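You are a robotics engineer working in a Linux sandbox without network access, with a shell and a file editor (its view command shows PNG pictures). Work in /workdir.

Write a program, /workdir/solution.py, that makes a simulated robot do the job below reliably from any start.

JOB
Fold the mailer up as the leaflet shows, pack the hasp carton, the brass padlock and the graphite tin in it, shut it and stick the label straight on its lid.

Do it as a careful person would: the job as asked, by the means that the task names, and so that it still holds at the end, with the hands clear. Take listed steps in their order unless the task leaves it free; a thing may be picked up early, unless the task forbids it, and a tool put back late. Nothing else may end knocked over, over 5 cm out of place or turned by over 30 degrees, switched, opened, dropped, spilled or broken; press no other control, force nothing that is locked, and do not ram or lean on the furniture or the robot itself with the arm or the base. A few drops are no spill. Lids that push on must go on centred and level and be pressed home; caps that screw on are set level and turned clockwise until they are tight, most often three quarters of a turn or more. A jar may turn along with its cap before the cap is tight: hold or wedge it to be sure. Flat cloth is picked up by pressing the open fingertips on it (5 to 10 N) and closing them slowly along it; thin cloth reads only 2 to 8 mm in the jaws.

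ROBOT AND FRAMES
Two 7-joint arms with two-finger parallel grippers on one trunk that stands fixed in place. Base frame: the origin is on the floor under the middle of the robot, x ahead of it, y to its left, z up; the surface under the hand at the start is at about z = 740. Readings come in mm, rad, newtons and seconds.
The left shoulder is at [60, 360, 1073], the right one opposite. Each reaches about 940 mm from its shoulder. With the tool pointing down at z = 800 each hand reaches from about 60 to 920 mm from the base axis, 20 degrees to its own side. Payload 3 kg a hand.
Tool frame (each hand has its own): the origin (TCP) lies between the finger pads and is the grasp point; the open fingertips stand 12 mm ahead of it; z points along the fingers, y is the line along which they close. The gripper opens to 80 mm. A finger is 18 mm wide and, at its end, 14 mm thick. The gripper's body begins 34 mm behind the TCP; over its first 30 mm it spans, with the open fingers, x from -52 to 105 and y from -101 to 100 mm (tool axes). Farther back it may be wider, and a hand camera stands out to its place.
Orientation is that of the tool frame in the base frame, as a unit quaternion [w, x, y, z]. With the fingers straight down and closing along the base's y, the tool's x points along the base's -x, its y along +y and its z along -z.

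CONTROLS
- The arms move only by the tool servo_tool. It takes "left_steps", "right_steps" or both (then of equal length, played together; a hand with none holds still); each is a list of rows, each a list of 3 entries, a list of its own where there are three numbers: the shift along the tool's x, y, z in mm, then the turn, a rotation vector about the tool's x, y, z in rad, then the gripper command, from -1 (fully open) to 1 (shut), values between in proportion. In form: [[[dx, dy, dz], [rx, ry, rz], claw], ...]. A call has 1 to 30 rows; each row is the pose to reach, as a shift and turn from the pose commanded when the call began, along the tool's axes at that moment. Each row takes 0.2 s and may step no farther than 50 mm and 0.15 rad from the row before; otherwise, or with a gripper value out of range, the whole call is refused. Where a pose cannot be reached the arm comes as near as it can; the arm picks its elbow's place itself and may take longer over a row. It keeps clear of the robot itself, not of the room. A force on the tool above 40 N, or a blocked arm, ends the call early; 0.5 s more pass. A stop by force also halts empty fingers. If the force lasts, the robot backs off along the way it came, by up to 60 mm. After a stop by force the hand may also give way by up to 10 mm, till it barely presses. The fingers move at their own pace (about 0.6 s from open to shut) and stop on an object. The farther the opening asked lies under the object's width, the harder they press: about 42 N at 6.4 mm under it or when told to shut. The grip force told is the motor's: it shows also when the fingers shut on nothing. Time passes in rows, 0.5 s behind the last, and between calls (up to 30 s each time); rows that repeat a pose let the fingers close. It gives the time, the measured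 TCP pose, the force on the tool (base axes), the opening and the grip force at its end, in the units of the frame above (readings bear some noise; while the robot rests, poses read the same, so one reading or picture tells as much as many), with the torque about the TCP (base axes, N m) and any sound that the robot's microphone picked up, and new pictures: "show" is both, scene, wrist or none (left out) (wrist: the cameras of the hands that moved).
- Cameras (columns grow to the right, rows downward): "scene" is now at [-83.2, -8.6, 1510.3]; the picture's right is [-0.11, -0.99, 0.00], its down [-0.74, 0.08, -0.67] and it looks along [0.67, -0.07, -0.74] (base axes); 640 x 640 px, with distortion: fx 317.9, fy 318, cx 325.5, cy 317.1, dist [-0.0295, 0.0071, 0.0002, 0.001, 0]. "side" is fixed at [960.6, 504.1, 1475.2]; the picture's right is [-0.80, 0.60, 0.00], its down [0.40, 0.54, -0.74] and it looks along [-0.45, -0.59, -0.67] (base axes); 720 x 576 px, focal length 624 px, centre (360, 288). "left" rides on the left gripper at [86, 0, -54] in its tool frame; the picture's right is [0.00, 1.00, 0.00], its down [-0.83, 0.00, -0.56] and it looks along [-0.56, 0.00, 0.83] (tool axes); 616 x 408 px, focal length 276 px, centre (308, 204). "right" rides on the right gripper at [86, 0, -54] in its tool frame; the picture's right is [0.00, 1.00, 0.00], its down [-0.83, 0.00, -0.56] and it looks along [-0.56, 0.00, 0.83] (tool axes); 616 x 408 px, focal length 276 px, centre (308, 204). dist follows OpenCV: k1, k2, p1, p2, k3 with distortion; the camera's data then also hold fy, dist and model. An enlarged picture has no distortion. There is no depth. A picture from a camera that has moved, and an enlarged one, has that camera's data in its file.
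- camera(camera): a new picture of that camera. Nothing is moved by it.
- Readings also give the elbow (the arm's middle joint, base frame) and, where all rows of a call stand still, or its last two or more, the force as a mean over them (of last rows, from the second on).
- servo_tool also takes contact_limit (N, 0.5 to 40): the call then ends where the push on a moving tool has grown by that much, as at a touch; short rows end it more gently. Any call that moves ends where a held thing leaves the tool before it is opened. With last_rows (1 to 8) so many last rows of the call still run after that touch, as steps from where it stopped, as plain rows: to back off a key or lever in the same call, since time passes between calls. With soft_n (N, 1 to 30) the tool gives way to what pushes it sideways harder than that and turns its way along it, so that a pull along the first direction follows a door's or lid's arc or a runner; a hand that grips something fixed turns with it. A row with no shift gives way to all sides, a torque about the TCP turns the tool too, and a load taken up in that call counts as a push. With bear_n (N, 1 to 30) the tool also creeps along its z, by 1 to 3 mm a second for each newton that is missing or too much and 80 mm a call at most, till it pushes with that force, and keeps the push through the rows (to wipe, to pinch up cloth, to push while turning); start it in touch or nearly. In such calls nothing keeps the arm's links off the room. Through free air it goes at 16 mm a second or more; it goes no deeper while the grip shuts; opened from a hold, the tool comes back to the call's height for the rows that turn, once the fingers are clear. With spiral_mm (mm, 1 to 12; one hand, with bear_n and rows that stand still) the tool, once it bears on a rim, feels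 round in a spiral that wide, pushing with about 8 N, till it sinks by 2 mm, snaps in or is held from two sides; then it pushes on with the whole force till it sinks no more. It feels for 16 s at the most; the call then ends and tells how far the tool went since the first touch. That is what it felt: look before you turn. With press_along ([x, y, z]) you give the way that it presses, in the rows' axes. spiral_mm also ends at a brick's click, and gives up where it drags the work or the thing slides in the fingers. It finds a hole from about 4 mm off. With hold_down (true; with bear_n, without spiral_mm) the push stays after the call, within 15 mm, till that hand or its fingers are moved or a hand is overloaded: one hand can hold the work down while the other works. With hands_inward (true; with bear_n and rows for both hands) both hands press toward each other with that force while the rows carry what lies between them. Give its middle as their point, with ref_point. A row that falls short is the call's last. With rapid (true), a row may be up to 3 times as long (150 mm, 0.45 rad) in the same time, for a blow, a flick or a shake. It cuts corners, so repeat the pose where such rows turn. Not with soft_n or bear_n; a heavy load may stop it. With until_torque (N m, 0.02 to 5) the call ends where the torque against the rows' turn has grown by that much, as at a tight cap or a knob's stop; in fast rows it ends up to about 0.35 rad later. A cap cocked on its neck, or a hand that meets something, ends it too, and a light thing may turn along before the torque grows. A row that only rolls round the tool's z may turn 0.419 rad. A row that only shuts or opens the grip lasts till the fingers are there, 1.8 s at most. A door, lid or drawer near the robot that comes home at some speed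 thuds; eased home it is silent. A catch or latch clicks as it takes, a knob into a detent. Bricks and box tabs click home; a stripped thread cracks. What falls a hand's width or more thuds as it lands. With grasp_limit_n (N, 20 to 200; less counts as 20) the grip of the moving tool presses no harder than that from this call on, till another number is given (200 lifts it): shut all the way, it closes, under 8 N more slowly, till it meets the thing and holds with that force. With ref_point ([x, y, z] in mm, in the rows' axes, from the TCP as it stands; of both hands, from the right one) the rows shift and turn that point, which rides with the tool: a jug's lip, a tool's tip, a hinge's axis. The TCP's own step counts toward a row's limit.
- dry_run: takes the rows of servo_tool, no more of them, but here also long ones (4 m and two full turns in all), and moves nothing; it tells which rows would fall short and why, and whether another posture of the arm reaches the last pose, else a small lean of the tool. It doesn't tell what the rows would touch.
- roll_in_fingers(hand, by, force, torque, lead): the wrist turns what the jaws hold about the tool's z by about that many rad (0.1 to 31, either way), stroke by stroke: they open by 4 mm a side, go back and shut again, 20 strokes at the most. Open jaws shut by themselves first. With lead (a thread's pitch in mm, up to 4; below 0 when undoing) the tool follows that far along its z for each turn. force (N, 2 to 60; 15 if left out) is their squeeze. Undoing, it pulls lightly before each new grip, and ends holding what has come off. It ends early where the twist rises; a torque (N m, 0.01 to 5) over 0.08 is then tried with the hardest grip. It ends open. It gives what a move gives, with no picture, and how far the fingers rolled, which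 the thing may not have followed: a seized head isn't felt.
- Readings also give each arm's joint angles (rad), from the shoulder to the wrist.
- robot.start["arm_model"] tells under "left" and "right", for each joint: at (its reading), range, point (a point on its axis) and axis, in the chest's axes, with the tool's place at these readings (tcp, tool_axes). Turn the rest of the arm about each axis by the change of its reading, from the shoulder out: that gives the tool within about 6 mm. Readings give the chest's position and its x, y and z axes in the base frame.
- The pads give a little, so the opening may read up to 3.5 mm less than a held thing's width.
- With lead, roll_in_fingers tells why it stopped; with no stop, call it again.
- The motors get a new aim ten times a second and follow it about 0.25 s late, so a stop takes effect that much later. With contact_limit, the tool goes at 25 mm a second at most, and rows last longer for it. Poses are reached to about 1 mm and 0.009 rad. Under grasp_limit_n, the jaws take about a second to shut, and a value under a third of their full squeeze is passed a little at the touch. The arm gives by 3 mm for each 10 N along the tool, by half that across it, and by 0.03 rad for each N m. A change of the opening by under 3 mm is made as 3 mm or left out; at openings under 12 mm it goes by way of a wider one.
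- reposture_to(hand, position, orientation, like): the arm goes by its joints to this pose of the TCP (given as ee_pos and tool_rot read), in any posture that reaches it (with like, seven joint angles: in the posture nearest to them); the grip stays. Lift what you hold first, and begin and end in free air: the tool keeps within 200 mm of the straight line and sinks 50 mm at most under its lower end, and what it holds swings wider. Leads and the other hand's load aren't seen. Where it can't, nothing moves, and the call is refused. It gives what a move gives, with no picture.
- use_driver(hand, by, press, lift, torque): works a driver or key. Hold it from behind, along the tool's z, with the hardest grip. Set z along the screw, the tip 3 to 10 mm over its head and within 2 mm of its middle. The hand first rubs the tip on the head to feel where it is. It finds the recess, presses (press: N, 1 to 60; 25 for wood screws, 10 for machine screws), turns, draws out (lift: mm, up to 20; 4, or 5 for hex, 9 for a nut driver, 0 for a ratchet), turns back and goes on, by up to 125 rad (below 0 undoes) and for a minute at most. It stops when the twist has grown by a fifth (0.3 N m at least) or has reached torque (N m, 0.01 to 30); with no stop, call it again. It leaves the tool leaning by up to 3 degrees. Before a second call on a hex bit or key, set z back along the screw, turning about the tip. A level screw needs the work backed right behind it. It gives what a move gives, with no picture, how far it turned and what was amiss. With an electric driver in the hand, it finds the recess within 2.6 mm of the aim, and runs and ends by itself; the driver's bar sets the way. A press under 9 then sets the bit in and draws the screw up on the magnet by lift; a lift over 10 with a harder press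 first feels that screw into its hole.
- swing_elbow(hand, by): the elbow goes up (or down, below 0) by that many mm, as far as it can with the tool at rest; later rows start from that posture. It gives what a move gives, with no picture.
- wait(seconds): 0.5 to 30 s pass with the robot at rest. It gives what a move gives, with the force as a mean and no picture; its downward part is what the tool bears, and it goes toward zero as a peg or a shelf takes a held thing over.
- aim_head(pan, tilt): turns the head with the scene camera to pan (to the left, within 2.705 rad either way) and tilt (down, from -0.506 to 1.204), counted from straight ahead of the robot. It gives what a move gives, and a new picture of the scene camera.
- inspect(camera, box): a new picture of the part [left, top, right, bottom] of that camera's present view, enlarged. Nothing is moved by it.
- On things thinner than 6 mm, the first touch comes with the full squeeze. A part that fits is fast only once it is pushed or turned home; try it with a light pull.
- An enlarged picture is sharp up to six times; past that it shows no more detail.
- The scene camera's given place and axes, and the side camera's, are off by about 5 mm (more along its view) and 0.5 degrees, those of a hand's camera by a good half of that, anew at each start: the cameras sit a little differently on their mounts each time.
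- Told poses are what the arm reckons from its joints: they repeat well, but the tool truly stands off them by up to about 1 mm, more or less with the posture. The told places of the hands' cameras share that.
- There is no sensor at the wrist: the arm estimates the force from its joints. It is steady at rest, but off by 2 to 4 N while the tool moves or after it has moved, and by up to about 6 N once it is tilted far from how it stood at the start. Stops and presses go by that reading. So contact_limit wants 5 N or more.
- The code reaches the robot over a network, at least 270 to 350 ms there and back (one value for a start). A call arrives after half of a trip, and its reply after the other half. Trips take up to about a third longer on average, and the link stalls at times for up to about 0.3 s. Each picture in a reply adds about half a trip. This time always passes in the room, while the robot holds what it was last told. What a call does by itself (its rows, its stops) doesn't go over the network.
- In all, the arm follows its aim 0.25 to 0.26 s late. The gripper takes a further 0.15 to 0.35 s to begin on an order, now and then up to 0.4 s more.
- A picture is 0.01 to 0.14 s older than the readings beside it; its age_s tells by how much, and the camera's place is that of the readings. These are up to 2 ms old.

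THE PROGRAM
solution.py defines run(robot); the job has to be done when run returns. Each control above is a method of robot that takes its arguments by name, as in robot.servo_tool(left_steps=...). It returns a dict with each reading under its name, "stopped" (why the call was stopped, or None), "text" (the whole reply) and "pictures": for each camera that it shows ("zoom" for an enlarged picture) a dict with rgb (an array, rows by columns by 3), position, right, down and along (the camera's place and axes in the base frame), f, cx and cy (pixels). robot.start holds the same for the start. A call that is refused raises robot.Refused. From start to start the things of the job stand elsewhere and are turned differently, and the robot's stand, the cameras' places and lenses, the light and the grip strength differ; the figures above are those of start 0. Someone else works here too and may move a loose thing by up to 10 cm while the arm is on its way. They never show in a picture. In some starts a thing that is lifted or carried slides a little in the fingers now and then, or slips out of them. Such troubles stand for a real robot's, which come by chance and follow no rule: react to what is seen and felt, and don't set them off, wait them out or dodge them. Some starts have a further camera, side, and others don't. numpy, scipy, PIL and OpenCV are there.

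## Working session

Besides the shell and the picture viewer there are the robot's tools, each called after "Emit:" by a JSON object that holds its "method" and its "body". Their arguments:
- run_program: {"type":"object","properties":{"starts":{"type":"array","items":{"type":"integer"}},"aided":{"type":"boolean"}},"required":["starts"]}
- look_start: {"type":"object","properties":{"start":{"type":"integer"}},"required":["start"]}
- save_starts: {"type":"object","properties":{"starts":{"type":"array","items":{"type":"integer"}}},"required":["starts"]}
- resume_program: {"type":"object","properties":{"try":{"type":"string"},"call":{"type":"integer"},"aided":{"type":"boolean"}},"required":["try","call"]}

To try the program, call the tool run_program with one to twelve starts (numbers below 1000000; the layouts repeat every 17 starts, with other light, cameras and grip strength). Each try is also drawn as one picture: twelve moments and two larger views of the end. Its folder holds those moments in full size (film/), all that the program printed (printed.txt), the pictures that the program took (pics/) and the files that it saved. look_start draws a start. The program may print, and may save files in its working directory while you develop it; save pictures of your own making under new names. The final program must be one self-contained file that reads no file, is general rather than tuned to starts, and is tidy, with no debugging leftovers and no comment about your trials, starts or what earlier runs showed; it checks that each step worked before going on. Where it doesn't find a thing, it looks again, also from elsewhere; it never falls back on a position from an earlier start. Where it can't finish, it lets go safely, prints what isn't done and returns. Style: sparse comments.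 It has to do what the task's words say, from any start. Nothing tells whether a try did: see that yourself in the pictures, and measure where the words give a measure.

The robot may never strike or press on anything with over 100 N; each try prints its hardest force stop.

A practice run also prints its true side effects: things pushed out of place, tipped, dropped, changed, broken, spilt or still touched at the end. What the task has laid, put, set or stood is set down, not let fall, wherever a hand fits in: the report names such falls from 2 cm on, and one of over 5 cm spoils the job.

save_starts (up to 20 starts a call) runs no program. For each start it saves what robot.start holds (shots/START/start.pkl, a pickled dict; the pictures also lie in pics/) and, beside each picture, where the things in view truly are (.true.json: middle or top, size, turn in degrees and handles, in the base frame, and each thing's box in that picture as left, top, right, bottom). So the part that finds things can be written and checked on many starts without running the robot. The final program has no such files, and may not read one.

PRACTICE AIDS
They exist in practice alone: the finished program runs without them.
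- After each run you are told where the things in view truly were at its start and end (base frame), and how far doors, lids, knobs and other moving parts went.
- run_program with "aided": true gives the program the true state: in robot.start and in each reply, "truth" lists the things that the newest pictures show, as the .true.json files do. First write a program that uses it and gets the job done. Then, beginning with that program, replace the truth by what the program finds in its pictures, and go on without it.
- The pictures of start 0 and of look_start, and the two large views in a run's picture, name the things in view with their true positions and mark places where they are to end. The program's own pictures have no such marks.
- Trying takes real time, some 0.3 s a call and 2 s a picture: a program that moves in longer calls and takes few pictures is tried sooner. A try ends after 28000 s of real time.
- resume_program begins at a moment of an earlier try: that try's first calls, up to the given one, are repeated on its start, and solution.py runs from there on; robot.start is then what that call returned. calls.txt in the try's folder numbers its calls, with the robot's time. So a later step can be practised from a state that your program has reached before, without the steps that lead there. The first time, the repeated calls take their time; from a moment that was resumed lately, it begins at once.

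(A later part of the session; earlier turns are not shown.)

```bash
cd /workdir && ls && wc -l *.py
```

```text
__pycache__
label.py
lg
lib0.py
model.py
mont
pics
runs
shots
shut.py
solution.py
stages.py
start0
tmp
   27 label.py
  184 lib0.py
   99 model.py
  140 shut.py
    5 solution.py
  210 stages.py
  665 total
```

```bash
cd /workdir && cat lib0.py
```

```text
import numpy as np, cv2, json, pickle
from scipy.spatial.transform import Rotation as Rot
def qR(q): return Rot.from_quat([q[1],q[2],q[3],q[0]]).as_matrix()
def rv(v): return Rot.from_rotvec(v).as_matrix()
def rx(d): return rv([np.radians(d),0,0])
def ry(d): return rv([0,np.radians(d),0])
def rz(d): return rv([0,0,np.radians(d)])
DOWN=np.array([[-1.,0,0],[0,1,0],[0,0,-1]])
HANDS=('left','right')
np.set_printoptions(precision=1,suppress=True,linewidth=200)
def save(name,p):
    cv2.imwrite(name+'.png',p['rgb'][:,:,::-1])
    pickle.dump(p,open(name+'.pkl','wb'))
def proj(p,P):
    d=np.array(P,float)-p['position']; z=d@p['along']
    return np.stack([p['cx']+p['f']*(d@p['right'])/z,p['cy']+p['f']*(d@p['down'])/z],-1)
class Abort(Exception): pass
class Bot:
    def __init__(s,robot):
        s.r=robot; s.last=robot.start; s.T={}; s.n=0
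        s.cmd={h:s.pose(h) for h in HANDS}
        s.gap={h:(80. if s.last[h+'_gripper_width']>78 else 0.) for h in HANDS}
        s.note(s.last)
    def note(s,r):
        for t in r.get('truth') or []: s.T[t['name']]=t
        if 'left_ee_pos' in r: s.last=r
        for l in r['text'].split('\n'):
            if l.startswith('heard'): s.clicks=getattr(s,'clicks',0)+l.count('click'); print('  ',l)
        return r
    def call(s,name,**kw):
        s.n+=1
        return s.note(getattr(s.r,name)(**kw))
    def pose(s,h): return np.array(s.last[h+'_ee_pos']),qR(s.last[h+'_tool_rot'])
    def force(s,h): return np.array(s.last[h+'_ft_force'])
    def rows(s,h,way,step,turn):
        p0,R0=s.cmd[h]; g=s.gap[h]; out=[]
        for w in way:
            p=p0 if w[0] is None else np.array(w[0],float)
            R=R0 if len(w)<2 or w[1] is None else w[1]
            if len(w)>2 and w[2] is not None: g=w[2]
            d=Rot.from_matrix(R0.T@R).as_rotvec()
            n=int(max(1,np.ceil(np.linalg.norm(p-p0)/step-1e-6),np.ceil(np.linalg.norm(d)/turn)))
            out+=[(p0+(p-p0)*(i+1)/n,R0@rv(d*(i+1)/n),g) for i in range(n)]
            p0,R0=p,R
        return out
    def move(s,left=None,right=None,step=35,turn=0.13,**kw):
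        plan={h:s.rows(h,w,step,turn) for h,w in zip(HANDS,(left,right)) if w}
        n=max(len(v) for v in plan.values())
        for v in plan.values(): v+=[v[-1]]*(n-len(v))
        for i in range(0,n,30):
            a={}
            for h,v in plan.items():
                p0,R0=s.cmd[h]
                a[h+'_steps']=[[(R0.T@(p-p0)).tolist(),Rot.from_matrix(R0.T@R).as_rotvec().tolist(),float(np.clip(1-g/40,-1,1))] for p,R,g in v[i:i+30]]
            r=s.call('servo_tool',**a,**kw)
            for h,v in plan.items():
                p,R,g=v[i:i+30][-1]; s.cmd[h]=(p,R); s.gap[h]=g
                short=[x for k,x in r.items() if k.startswith(h+' hand out of reach')]
                if short:
                    print('  SHORT',h,short[0][:150])
                    if np.linalg.norm(s.pose(h)[0]-p)>12: raise Abort
                if short or r['stopped'] or 'bear_n' in kw or 'soft_n' in kw: s.cmd[h]=s.pose(h)
            if r['stopped']:
                print('  stopped:',r['stopped'][:110])
                if 'contact_limit' not in kw and 'held thing' not in r['stopped']: raise Abort
                break
        return r
    def go(s,h,p=None,R=None,g=None,**kw): return s.move(**{h:[(p,R,g)]},**kw)
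    def err(s,h):
        p,R=s.pose(h); return p-s.cmd[h][0],np.degrees(Rot.from_matrix(R@s.cmd[h][1].T).as_rotvec())
    def zoom(s,cam,P,half,name):
        if cam not in s.__dict__.setdefault('cams',{}) or cam in HANDS:
            s.cams[cam]=s.r.start['pictures'][cam] if cam in (s.r.start.get('pictures') or {}) and cam not in HANDS else s.call('camera',camera=cam)['pictures'][cam]
        p=s.cams[cam]; c=proj(p,P); H,W=p['rgb'].shape[:2]
        k=half*p['f']/((np.array(P)-p['position'])@p['along'])
        box=[int(max(0,c[0]-k*W/H)),int(max(0,c[1]-k)),int(min(W,c[0]+k*W/H)),int(min(H,c[1]+k))]
        z=s.call('inspect',camera=cam,box=box)['pictures']['zoom']; z['pose']={h:s.pose(h) for h in HANDS}; save(name,z); return z
def tool(cam,lean=0,to=0):
    """camera side points to azimuth cam; the hand leans by lean degrees towards azimuth to"""
    a=np.radians(to)
    return rv(np.radians(lean)*np.array([-np.sin(a),np.cos(a),0]))@rz(cam-180)@DOWN
class Frame:
    def __init__(s,c,yaw): s.c=np.array([c[0],c[1],740.]); s.yaw=yaw; s.R=rz(yaw)
    def p(s,q): return s.c+s.R@np.array(q,float)
    def inv(s,p): return s.R.T@(np.array(p,float)-s.c)
    def at(s,q,R,off=(0,0,12),g=None):
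        R=s.R@R; return (s.p(q)-R@np.array(off,float),R,g)
def tframe(b):
    m=b.T['mailer']; return Frame(m['centre'],m['yaw']+90)
def short(n): return ''.join(w[0] for w in n.split()[1:]).upper()
def state(b,tag=''):
    T={t['name']:t for t in b.last.get('truth') or []}
    m=T.get('mailer',{})
    print(f"[{b.n}] {tag}",m.get('centre'),m.get('yaw'),m.get('tilt'),' '.join(f"{short(n)}={t['now']:.0f}" for n,t in sorted(T.items()) if 'now' in t),'FL',b.force('left'),'FR',b.force('right'),'w',b.last['left_gripper_width'],b.last['right_gripper_width'],f"t{b.last['t']:.0f}")
def dry(b,left=None,right=None):
    a={}
    for h,w in zip(HANDS,(left,right)):
        if w:
            p0,R0=b.cmd[h]
            a[h+'_steps']=[[(R0.T@(p-p0)).tolist(),Rot.from_matrix(R0.T@R).as_rotvec().tolist(),float(np.clip(1-(b.gap[h] if g is None else g)/40,-1,1))] for p,R,g in w]
    return b.call('dry_run',**a)
import sys as _s
def quiet(): _s.stdout=open('log.txt','w',buffering=1)
def ang(b,n): 
    return [t['now'] for t in b.last['truth'] if short(t['name'])==n and 'now' in t][0] if any(short(t['name'])==n and 'now' in t for t in b.last['truth']) else None
def projd(p,P):
    d=np.array(P,float)-p['position']; z=d@p['along']; x=d@p['right']/z; y=d@p['down']/z
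    if 'dist' in p:
        k1,k2,p1,p2,k3=p['dist']; r=x*x+y*y; k=1+r*(k1+r*(k2+r*k3))
        x,y=x*k+2*p1*x*y+p2*(r+2*x*x),y*k+p1*(r+2*y*y)+2*p2*x*y
    return np.stack([p['cx']+p['f']*x,p['cy']+p.get('fy',p['f'])*y],-1)
def truths(i):
    import glob
    T={}
    for f in glob.glob(f'/workdir/shots/{i}/pics/*.true.json'):
        for t in json.load(open(f))['things']: T[t['name']]=t
    return T
def wallpt(hinge,out,th,r,thick=1.5):
    """point on the outer face of a panel; hinge point, flat direction out, angle th"""
    t=np.radians(th); o=np.array(out,float); up=np.array([0,0,1.])
    return np.array(hinge,float)+r*(o*np.cos(t)+up*np.sin(t))+thick*(o*np.sin(t)-up*np.cos(t))

def dev(f):
    def run(robot):
        quiet(); b=Bot(robot)
        try: f(b)
        except Abort: state(b,'ABORT')
    return run
def lidpose(bw,lid):
    t=np.radians(bw); return np.array([56.5+57.9*np.cos(t),0,1.5+57.9*np.sin(t)]),ry(-lid)
def mark(b,tag): print('MARK',tag,b.n)
def axrot(a,t):
    K=np.array([[0,-a[2],a[1]],[a[2],0,-a[0]],[-a[1],a[0],0]]); return np.eye(3)+np.sin(t)*K+(1-np.cos(t))*K@K
class Arm:
    def __init__(s,m,chest):
        s.at=np.array(m['at']); s.lo,s.hi=np.array(m['range']).T; s.pt=np.array(m['point'])+chest
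        s.ax=np.array(m['axis']); s.ax/=np.linalg.norm(s.ax,axis=1)[:,None]; s.tcp=np.array(m['tcp'])+chest; s.R=np.array(m['tool_axes']).T
    def fk(s,q):
        R=np.eye(3); t=np.zeros(3); O=[]; A=[]
        for p,a,d in zip(s.pt,s.ax,q-s.at):
            O.append(R@p+t); A.append(R@a); Q=axrot(a,d); t=t+R@(p-Q@p); R=R@Q
        return R@s.tcp+t,R@s.R,np.array(O),np.array(A)
    def ik(s,p,R,q,n=40):
        for i in range(n):
            P,Q,O,A=s.fk(q); e=np.r_[(p-P)/300,Rot.from_matrix(R@Q.T).as_rotvec()]
            if i>10 and e@e<1e-5: break
            J=np.c_[np.cross(A,P-O)/300,A].T; Ji=J.T@np.linalg.inv(J@J.T+2e-3*np.eye(6))
            x=(2*q-s.lo-s.hi)/(s.hi-s.lo); pull=-0.3*x**5-0.05*q*[0,0,1,0,0,0,0]
            d=Ji@e+(pull-Ji@J@pull)*(i<n-10); q=np.clip(q+d*min(1,0.35/np.abs(d).max()),s.lo,s.hi)
        return q,np.minimum(q-s.lo,s.hi-q).min()-5*np.linalg.norm(e)
    def posture(s,way):
        """the posture for the first pose from which the whole way keeps farthest from the joints' ends"""
        best=[]
        for tw,roll in((a,c) for a in(0,-1.5,1.5) for c in(-2.8,-1.0,1.0)):
            q0,m=s.ik(*way[0][:2],np.array([0,0.3,0,2.0,tw,0.9,roll]),60); q=q0; ms=[m]
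            if best and m<max(x[0] for x in best): continue
            for w in way[1:]: q,m=s.ik(*w[:2],q); ms.append(m)
            best.append((min(min(ms),0.5)-0.12*abs(q0[4]),min(ms),q0))
        return max(best,key=lambda x:x[0])[1:]
_S=pickle.load(open('/workdir/shots/0/start.pkl','rb'))
ARM={h:Arm(_S['arm_model'][h],np.array(_S['chest position'])) for h in HANDS}
def swing(b,h,way,quiet=False):
    m,q=ARM[h].posture(way); p,R=way[0][:2]; x,y,z,w=Rot.from_matrix(R).as_quat(); t=b.last['t']
    try: r=b.call('reposture_to',hand=h,position=p.tolist(),orientation=[w,x,y,z],like=q.tolist())
    except b.r.Refused as e: print('REFUSED',h,e); raise Abort
    b.cmd[h]=b.pose(h)
    print(f'  swing {h} margin {m:.2f} like',np.round(q,2).tolist(),'got',r[h+'_joint angles'],'off',b.pose(h)[0]-p,f"{r['t']-t:.1f}s",r['stopped'] or '')
def sync(b,**g):
    for h in HANDS: b.gap[h]=g.get(h,b.last[h+'_gripper_width'] if b.last[h+'_grip_force']<5 else 0)
def rolled(F,roll,lift=0,v=None):
    """frame F rolled about a line along u on the table; positive lifts the left side"""
    G=Frame(F.c,F.yaw); o=np.array([0,-140*np.sign(roll) if v is None else v,0]); M=rx(roll)
    G.c=F.p(o-M@o+[0,0,lift]); G.R=F.R@M; return G
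def lowest(w):
    import model
    return min((model.boxpts(b)@w[1].T+w[0])[:,2].min() for b in model.hand(w[2] or 0).values())-740
def look(b,tag='',cams=('scene','side'),only=None):
    T={t['name']:t for t in b.last.get('truth') or []}
    for c in cams:
        try: T.update({t['name']:t for t in b.call('camera',camera=c).get('truth') or []})
        except b.r.Refused: pass
    m=T.get('mailer',{})
    print(f"[{b.n}] {tag}",m.get('centre'),m.get('yaw'),m.get('tilt'),' '.join(f"{short(n)}={t['now']:.0f}" for n,t in sorted(T.items()) if 'now' in t and (only is None or short(n) in only)),'FL',b.force('left'),'FR',b.force('right'),'w',b.last['left_gripper_width'],b.last['right_gripper_width'])
def heard(r): return [l[:100] for l in r['text'].split('\n') if any(k in l for k in('sound','heard','click','thud','microphone'))] or ''
```

```bash
cd /workdir && cat stages.py
```

```text
from lib0 import *
def align(b,edge,dy=0):
    F=tframe(b); G=Frame([edge+78,F.c[1]+dy],0)
    L=lambda M,u,z:M.at([u,168,z],tool(90),g=0); R=lambda M,u,z:M.at([u,-165,z],tool(-90,25,90),(-5.7,0,12),0)
    b.move(left=[L(F,80,z) for z in(150,10,0.3)],right=[R(F,80,z) for z in(150,10,0.3)]); state(b,'down')
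    Ms=[Frame(F.c+(G.c-F.c)*k/8,F.yaw+(G.yaw-F.yaw)*k/8) for k in range(9)]
    b.move(left=[L(M,66.8,0.3) for M in Ms],right=[R(M,66.8,0.3) for M in Ms],step=12); state(b,'pushed')
    b.move(left=[L(G,72,0.3),L(G,72,60),G.at([20,220,180],tool(90),g=80)],right=[R(G,72,0.3),R(G,72,60),G.at([20,-120,180],tool(-90),g=80)])
    state(b)
def frontwall(b):
    F=tframe(b); RH=tool(180,40,0); KH=(-7,0,11); RL=tool(0,35,180); K=(8.7,46.6,12); V=32
    H=[-56.5,V,1.5]; O=[-1,0,0]; arc=lambda ts,r=48:[F.at(wallpt(H,O,t,r),RL,K) for t in ts]
    hold=[F.at([25,-10,120],RH,KH),F.at([25,-10,7],RH,KH)]
    under=[F.at([-110,V+110,140],RL,K),F.at([-132,V,30],RL,K),F.at([-128,V,-14],RL,K),F.at([-108,V,-14],RL,K)]
    swing(b,'right',hold); swing(b,'left',under+arc([90,140]))
    b.move(right=hold); b.move(right=[F.at([25,-10,-1],RH,KH)],step=3); state(b,'hold')
    b.move(left=under); state(b,'under')
    b.move(left=[F.at([u,V,z],RL,K) for u,z in((-105,-9),(-103,-3),(-100,5),(-96,14),(-92,24))]+arc([45,55]),step=8); state(b,'up')
    for ts in([65,75,85],[95,105,115],[125,135],[143]):
        b.move(left=arc(ts),step=8); state(b,f'th{ts[-1]}')
    b.call('wait',seconds=6); state(b)
    b.move(left=arc([125,110,95,80,65,55])+[F.at([-100,V+30,80],RL,K),F.at([-60,V+160,160],RL,K)]); state(b,'rel')
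    b.move(right=[F.at([25,-10,15],RH,KH),F.at([25,-40,150],RH,KH)]); state(b,'free')
def grip(F,v,g,lean=0,dz=0,th=90,s=1):
    """a hand (s: 1 left, -1 right) on the front wall, leaning outwards by lean"""
    M=ry(th-90); return F.at([-56.5,v,1.5+dz]+M@[0,0,47],M@tool(90*s,lean,90*s),(0,0,0),g)
def wing(F,bw,lid,g=0,out=0,dz=0,du=0):
    o,M=lidpose(bw,lid); return F.at(o+M@[64,112+out,0]+[du,0,dz],M@rz(-30)@tool(180,90,90),(0,0,0),g)
BACK=np.array(((36,0,0,0,80),(34,10,16,-1,80),(30,22,30,-2,80),(24,42,48,-3,80),(15,62,60,-3,78),(6,80,70,-4,74),(1,98,78,-5,70),(0,115,86,-5,65),(0,128,92,-5,61),(0,138,96,-5,58),(0,145,98,-5,57)),float)
def backwall(b):
    F=tframe(b); hold=lambda G,g=0,dz=0,th=80:grip(G,60,g,-10,dz,th,-1); G=rolled(F,36)
    def both(k):
        G=rolled(F,k[0]); return wing(G,k[1],k[2],du=k[3]),hold(G,th=k[4])
    def link(ks):
        w=[both(k) for k in ks]; b.move(left=[x[0] for x in w],right=[x[1] for x in w],turn=0.149,step=49)
    b.move(left=[F.at([40,260,220],tool(180))])
    swing(b,'right',[hold(F,60,110)]+[both(k)[1] for k in BACK[::3]])
    swing(b,'left',[wing(G,0,0,80,90)]+[both(k)[0] for k in BACK[::3]])
    b.move(right=[hold(F,60,30),hold(F,60)]); b.move(right=[hold(F)]); state(b,'pinched')
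    b.move(right=[hold(rolled(F,r)) for r in(6,12,18,24,30,36)]); state(b,'rolled')
    b.move(left=[wing(G,0,0,80)])
    b.move(left=[wing(G,0,0)]); state(b,'wing'); print(b.last['left_gripper_width'])
    link([a+(c-a)*t for a,c in zip(BACK,BACK[1:]) for t in(1/3,2/3,1)]); state(b,'link')
    b.call('wait',seconds=6); state(b)
    end=np.array([0,85,63,0,80]); link([BACK[-1]+(end-BACK[-1])*t for t in np.arange(1,11)/10]); state(b,'back')
    b.move(right=[hold(F,40,0,80)]); b.move(right=[hold(F,40,25,80),grip(F,-72,40,0,25,75,-1),grip(F,-72,40,0,0,75,-1)]); state(b,'over'); b.move(right=[grip(F,-72,0,0,0,75,-1)]); state(b,'held')
    b.move(left=[wing(F,85,63,60)]); b.move(left=[wing(F,85,63,60,50),wing(F,85,63,60,70,60)],right=[grip(F,-72,0,s=-1)]); state(b,'free')
def swap(b,F,hv):
    b.move(right=[grip(rolled(F,r),hv,0,s=-1) for r in(20,13,6,0)],left=[(F.p([-40,150,200]),None,40)]); state(b,'down')
    swing(b,'left',[grip(F,72,40,0,110),grip(F,72,40),grip(rolled(F,-26),72,40)])
    b.move(left=[grip(F,72,40,0,30),grip(F,72,40)]); b.move(left=[grip(F,72,0)]); state(b,'left holds')
    b.move(right=[grip(F,hv,40,s=-1)]); b.move(right=[grip(F,hv,40,0,60,s=-1)]); state(b,'swapped')
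def mir(s,cam,lu,lw):
    """tool on side s (1 left, -1 right); cam as for the right side; lean along u and outwards"""
    return tool(-s*cam,np.hypot(lu,lw),np.degrees(np.arctan2(s*lw,lu)))
def earpt(s,back,wall,th,r,h,d):
    t,a=np.radians([wall,th]); k=1 if back else -1
    up=np.array([k*np.cos(t),0,np.sin(t)]); nr=np.array([-k*np.sin(t),0,np.cos(t)]); o=np.array([0,s,0.])
    return np.array([56.5*k,90*s,1.5])+h*up+r*(o*np.cos(a)+nr*np.sin(a))-d*(nr*np.cos(a)-o*np.sin(a))
def ears(b,F0,s,bw,hv,fw=90,peak=150):
    h,o=('left','right') if s>0 else ('right','left'); N='L' if s>0 else 'R'; F=rolled(F0,26*s)
    b.move(**{h:[(F0.p([0,280*s,300]),None)]}); b.move(**{o:[grip(rolled(F0,r*s),-s*hv,0,s=-s) for r in(6,13,20,26)]}); state(b,'rolled')
    def back(th,r=42,d=None,up=0):
        k=np.clip(th/150,0,1); d=np.interp(th,[0,40,150],[19,12,12.5]) if d is None else d
        return F.at(earpt(s,1,bw+4*k,th,r,34+up,d),mir(s,217-60*k,-2-14*k,46-27*k),(0,-s*6.6,6),0)
    def front(th,r=40,d=13,up=0): return F.at(earpt(s,0,fw,th,r,35+up,d),mir(s,140,4,8),(0,-s*46.6,6),80)
    way=[back(0,130,26,70),back(0,75,26,10),back(0,42,26)]+[back(t) for t in range(0,peak+1,15)]
    swing(b,h,way[::3]+[front(0),front(150)])
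    b.move(**{h:way[:3]}); state(b,'behind')
    for i in(3,7,11): b.move(**{h:way[i:i+4]}); state(b,'back ear')
    b.call('wait',seconds=4); state(b)
    b.move(**{h:[back(135),back(120),back(105),back(90),back(80,d=16),back(80,d=20,up=35)]}); state(b,'rel')
    b.move(**{h:[front(0,40,22,50),front(0,40,22)]}); state(b,'before')
    for ts in((0,15,30,45),(60,75,90,105),(120,135,peak)): b.move(**{h:[front(t) for t in ts]}); state(b,'front ear')
    b.call('wait',seconds=4); state(b)
    b.move(**{h:[front(135),front(120),front(105),front(90),front(80,d=16),front(80,d=20,up=45)]}); state(b,'rel')
def side(b,F,s,hv=68):
    h,o=('left','right') if s>0 else ('right','left'); N='L' if s>0 else 'R'
    def under(roll,e,r,lean,g=20):
        t=np.radians(e)
        return rolled(F,roll*s).at([0,s*(93.3+r*np.cos(t)),1.5+r*np.sin(t)],mir(s,180,0,lean),(0,-s*(g/2+13.3),12),g)
    def tent(w,z,g,lean): return F.at([0,w*s,z],mir(s,180,0,lean),(0,s*g/2,12),g)
    hold=lambda roll:grip(rolled(F,roll*s),-s*hv,0,s=-s)
    b.move(**{h:[under(26,40,190,40),under(26,15,170,55),under(26,-12,150,60),under(26,-9,116,60)]}); state(b,'under')
    ks=np.array([(26,-9,116,60),(24,10,112,58),(21,30,108,54),(18,50,102,48),(14,65,90,42),(8,80,78,38),(0,97,70,35)],float)
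    for a,c in zip(ks,ks[1:]):
        w=[a+(c-a)*t for t in(1/3,2/3,1)]; print([int(lowest(under(*k))) for k in w])
        b.move(**{h:[under(*k) for k in w],o:[hold(k[0]) for k in w]},step=49); state(b,f'e{c[1]}')
    mark(b,'outer')
def tent(F,s,w,z,g,lean): return F.at([0,w*s,z],mir(s,180,0,lean),(0,s*g/2,12),g)
def roof(b,F,s):
    h='left' if s>0 else 'right'
    for k in((102,49,35,35),(96,47,50,35),(95.5,42,50,20),(95.5,32,45,8)):
        b.move(**{h:[tent(F,s,*k)]},step=5,turn=0.06); state(b,f'tent{k}')
def press(F,z,g,u=0,out=0): return F.at([u,92+out,z],tool(-90,84,90),(-8.7,0,4.5),g)
def clamp0(b,F,hv):
    b.move(left=[grip(F,hv,50)]); state(b,'let go'); b.move(left=[grip(F,hv,50,0,50),grip(F,hv+120,50,0,130)])
    swing(b,'left',[press(F,200,80,0,120),press(F,55,80)])
    b.move(left=[press(F,80,80,0,40),press(F,68,80)]); state(b,'over')
def clamp(b,F):
    for z,g in((58,80),(58,64),(55,64),(55,50),(53.5,50),(53.5,38)):
        b.move(left=[press(F,z,g)],step=4); state(b,f'z{z} g{g}')
def lock(b,F,s):
    h='left' if s>0 else 'right'; N='L' if s>0 else 'R'
    for k in((95.5,24,30,0),(95.5,24,20,0),(95.5,24,10,0)):
        b.move(**{h:[tent(F,s,*k)]*2},step=5,turn=0.06); state(b,f'tent{k}'); print(b.last[h+'_gripper_width'],b.last[h+'_grip_force'])
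    p,R,_=tent(F,s,95.5,24,10,0); b.move(**{h:[(p,R,0)]*3}); state(b,'shut'); print(b.last[h+'_gripper_width'])
    b.move(**{h:[(p,R,14)]*2}); b.move(**{h:[(p-[0,0,13],R,14)]},step=3,contact_limit=20); state(b,'palm'); print(F.inv(b.pose(h)[0]))
    b.move(**{h:[(p,R,14),(p,R,30),(p,R,30)]}); state(b,'open')
def leftside(b,F):
    s=1; rl=lambda r:rolled(F,r,0,-95)
    def under(roll,e,r,lean,g=20):
        t=np.radians(e)
        return rl(roll).at([0,93.3+r*np.cos(t),1.5+r*np.sin(t)],mir(s,180,0,lean),(0,-(g/2+13.3),12),g)
    hold=lambda roll:tent(rl(roll),-1,95.5,24,10,0)[:2]+(0,)
    b.move(right=[hold(0)]*3); state(b,'hold')
    b.move(left=[press(F,80,54),press(F,100,54,0,50),press(F,200,54,0,120)])
    ks=np.array([(15,-9,116,60),(14,10,112,58),(12,30,108,54),(9,50,102,48),(6,65,90,42),(3,80,78,38),(0,97,70,35)],float)
    swing(b,'left',[under(15,40,190,40)]+[under(*k) for k in ks]+[tent(F,1,95.5,24,10,0)])
    b.move(right=[hold(r) for r in(5,10,15)]); state(b,'rolled')
    w=[under(15,15,170,55),under(15,-10,150,60),under(*ks[0])]; print([int(lowest(k)) for k in w]); b.move(left=w); state(b,'under')
    for a,c in zip(ks,ks[1:]):
        w=[a+(c-a)*t for t in(1/3,2/3,1)]; print([int(lowest(under(*k))) for k in w])
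        b.move(left=[under(*k) for k in w],right=[hold(k[0]) for k in w],step=49); state(b,f'e{c[1]}')
def pack(b,F):
    for name,w,u,v,roll in(('hasp carton',36,2,-47,14),('brass padlock',40,-10,45,-14),('graphite tin',44,15,-3,0)):
        t=b.T[name]; c=np.array(t['centre']); ax=t['yaw']+(90 if 'carton' in name else 0)
        if 'tin' in name: ax=b.T['order board']['yaw']+90
        cam=(ax+90)%180
        R=tool(cam); top=c+[0,0,10.5]
        if 'padlock' in name: print(t)
        b.move(left=[(top+[0,0,130],R,w+16),(top+[0,0,25],R)]); b.zoom('left',c,60,'g'+name[-3:])
        b.move(left=[(top,R)],step=15); b.move(left=[(top,R,0)],grasp_limit_n=20 if 'carton' in name else 40); print(name,b.last['left_gripper_width'],b.last['left_grip_force'])
        put=lambda dz,g:F.at([u,v,18.5+dz+(3 if roll==0 else 0)],rx(-roll)@tool(180),(0,0,10.5),g)
        b.move(left=[(top+[0,0,130],R),put(130,0),put(20,0),put(8,0),put(0,0)]); state(b,'put'); print(b.last['left_gripper_width'])
        b.move(left=[put(0,w+4)]*2); b.move(left=[put(130,w+4)]); state(b,'left it'); print(F.inv(b.T[name]['centre']),b.T[name]['yaw'],b.T[name]['tilt'])
        F=tframe(b)
def chain(F,s,e,r,lean,g=20):
    t=np.radians(e)
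    return F.at([0,s*(93.3+r*np.cos(t)),1.5+r*np.sin(t)],mir(s,180,0,lean),(0,-s*(g/2+13.3),12),g)
RAISE=((38,135,28),(42,110,30),(54,102,32),(65,90,35),(80,78,35),(97,70,35))
def relax(b,F):
    b.call('wait',seconds=2)
    b.move(right=[chain(F,-1,*k) for k in RAISE[::-1][1:]]); look(b,'relaxed',('side',))
def clamp2(b,F):
    for z,g,u in((59,80,3),(57.5,72,2),(56,63,1),(54.5,54,0)):
        b.move(left=[press(F,z,g,u)]*2,step=4); look(b,f'z{z} g{g}',('side',),'BW FW LFE LBE'.split())
def lock2(b,F,s):
    h='left' if s>0 else 'right'; N='L' if s>0 else 'R'; K=['BW','FW']+[N+k for k in('OW','WT','IW')]
    def lk(t,r): print(heard(r),F.inv(b.pose(h)[0])); look(b,t,('side',),K)
    for k in((95.5,24,30,0),(95.5,22,20,0),(95,20,11,0)):
        r=b.move(**{h:[tent(F,s,*k)]*2},step=5,turn=0.06); lk(f'tent{k}',r)
    r=b.move(**{h:[tent(F,s,95,8,11,0)]},step=3,contact_limit=18); lk('palm',r)
    p,R=b.pose(h); r=b.move(**{h:[(p+[0,0,5],R,11),(p+[0,0,5],R,30),(p+[0,0,5],R,30)]}); lk('open',r)
RAISE=((38,135,28),(42,110,30),(54,102,32),(66,100,35),(80,100,35),(92,100,35))
def side2(b,F,s,hv):
    h,o=('left','right') if s>0 else ('right','left')
    under=lambda roll,e,r,lean:chain(rolled(F,roll*s),s,e,r,lean)
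    hold=lambda roll:grip(rolled(F,roll*s),-s*hv,0,s=-s)
    b.move(**{h:[under(26,40,190,40),under(26,15,170,55),under(26,-12,150,60),under(26,-9,116,60)]}); state(b,'under')
    ks=np.array([(26,-9,116,60),(24,10,112,58),(21,30,108,54),(18,50,102,48),(14,65,100,42),(8,80,100,38),(0,94,100,35)],float)
    w=[a+(c-a)*t for a,c in zip(ks,ks[1:]) for t in(1/3,2/3,1)]
    b.move(**{h:[under(*k) for k in w],o:[hold(k[0]) for k in w]},step=49); state(b,'up')
def relax(b,F):
    b.call('wait',seconds=2)
    b.move(right=[chain(F,-1,*k) for k in RAISE[::-1][1:]]); look(b,'relaxed',('side',))
def roof2(b,F,s):
    h='left' if s>0 else 'right'
    for w in([chain(F,s,105,97,35,35),tent(F,s,105,49.5,50,35)],[tent(F,s,96,47,50,35)],[tent(F,s,95.5,42,50,20)],[tent(F,s,95.5,34,42,8)]):
        b.move(**{h:w},step=6,turn=0.06); state(b,'roof')
def lock3(b,F,s):
    h='left' if s>0 else 'right'; N='L' if s>0 else 'R'; K=['BW','FW']+[N+k for k in('OW','WT','IW')]
    def lk(t,r): print(heard(r),F.inv(b.pose(h)[0])); look(b,t,('side',),K)
    for k in((95.5,30,30,0),(95.5,28,20,0),(95,26,10,0)):
        r=b.move(**{h:[tent(F,s,*k)]*3},step=5,turn=0.06); lk(f'tent{k}',r)
    p,R,_=tent(F,s,95,26,10,0); r=b.move(**{h:[(p,R,0)]*3}); lk('shut',r); print([k for k in r if 'hear' in k or 'sound' in k])
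    r=b.move(**{h:[(p,R,30)]*3}); lk('open',r)
def lock3(b,F,s):
    h='left' if s>0 else 'right'; N='L' if s>0 else 'R'; K=['BW','FW']+[N+k for k in('OW','WT','IW')]; b.clicks=0
    def lk(t): print(F.inv(b.pose(h)[0])); look(b,t,('side',),K)
    for k in((95.5,27,32,0),(97,26,24,-10),(98,26,18,-12),(98,27,14,-10),(96,26,10,-4)):
        b.move(**{h:[tent(F,s,*k)]*3},step=5,turn=0.06); lk(f'tent{k}')
    if b.clicks<2:
        p,R,_=tent(F,s,95,26,10,0); b.move(**{h:[(p,R,0)]*3}); lk('shut')
    b.move(**{h:[tent(F,s,100,26,24,0)]*3}); lk('open')
    return b.clicks
def lift(b,s,hv):
    """the hand opposite side s holds the front wall at hv and rolls; returns the flat frame"""
    o='right' if s>0 else 'left'; F=tframe(b)
    for i in range(3):
        b.move(**{o:[grip(rolled(F,r*s),hv,0,s=-s) for r in(6,13,20,26)]}); look(b,'rolled',('scene',))
        if b.T['mailer']['tilt']>20: return F
        b.move(**{o:[grip(rolled(F,r*s),hv,0,s=-s) for r in(20,13,6,0)]},contact_limit=6); p,R=b.pose(o)
        b.move(**{o:[(p,R,30)]*3}); b.move(**{o:[(p+[0,0,40],R,40)]}); look(b,'slipped',('scene',)); F=tframe(b)
        b.move(**{o:[grip(F,hv,40,0,30,s=-s),grip(F,hv,40,s=-s)]}); b.move(**{o:[grip(F,hv,0,s=-s)]})
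    raise Abort
def lock3(b,F,s):
    h='left' if s>0 else 'right'; b.clicks=0
    for k in((95.5,27,32,0),(97,26,24,-10),(98,26,18,-12),(98,27,14,-10),(96,26,10,-4)):
        b.move(**{h:[tent(F,s,*k)]*3},step=5,turn=0.06); state(b,f'tent{k}')
        if b.clicks>1: break
    if b.clicks<2:
        p,R,_=tent(F,s,95,26,10,0); b.move(**{h:[(p,R,0)]*3}); state(b,'shut')
    b.move(**{h:[tent(F,s,100,26,24,0)]*3}); state(b,'open')
def lock3(b,F,s):
    h='left' if s>0 else 'right'; b.clicks=0
    for k in((95.5,27,32,0),(97,26,24,-10),(98,26,18,-12),(98,27,14,-10),(95.5,22,11,0)):
        b.move(**{h:[tent(F,s,*k)]*3},step=5,turn=0.06); state(b,f'tent{k}')
    b.move(**{h:[tent(F,s,95.5,8,11,0)]},step=3,contact_limit=14); state(b,'palm'); print(F.inv(b.pose(h)[0]))
    b.move(**{h:[tent(F,s,96,22,11,0),tent(F,s,100,26,24,0),tent(F,s,100,26,24,0)]}); state(b,'open')
```

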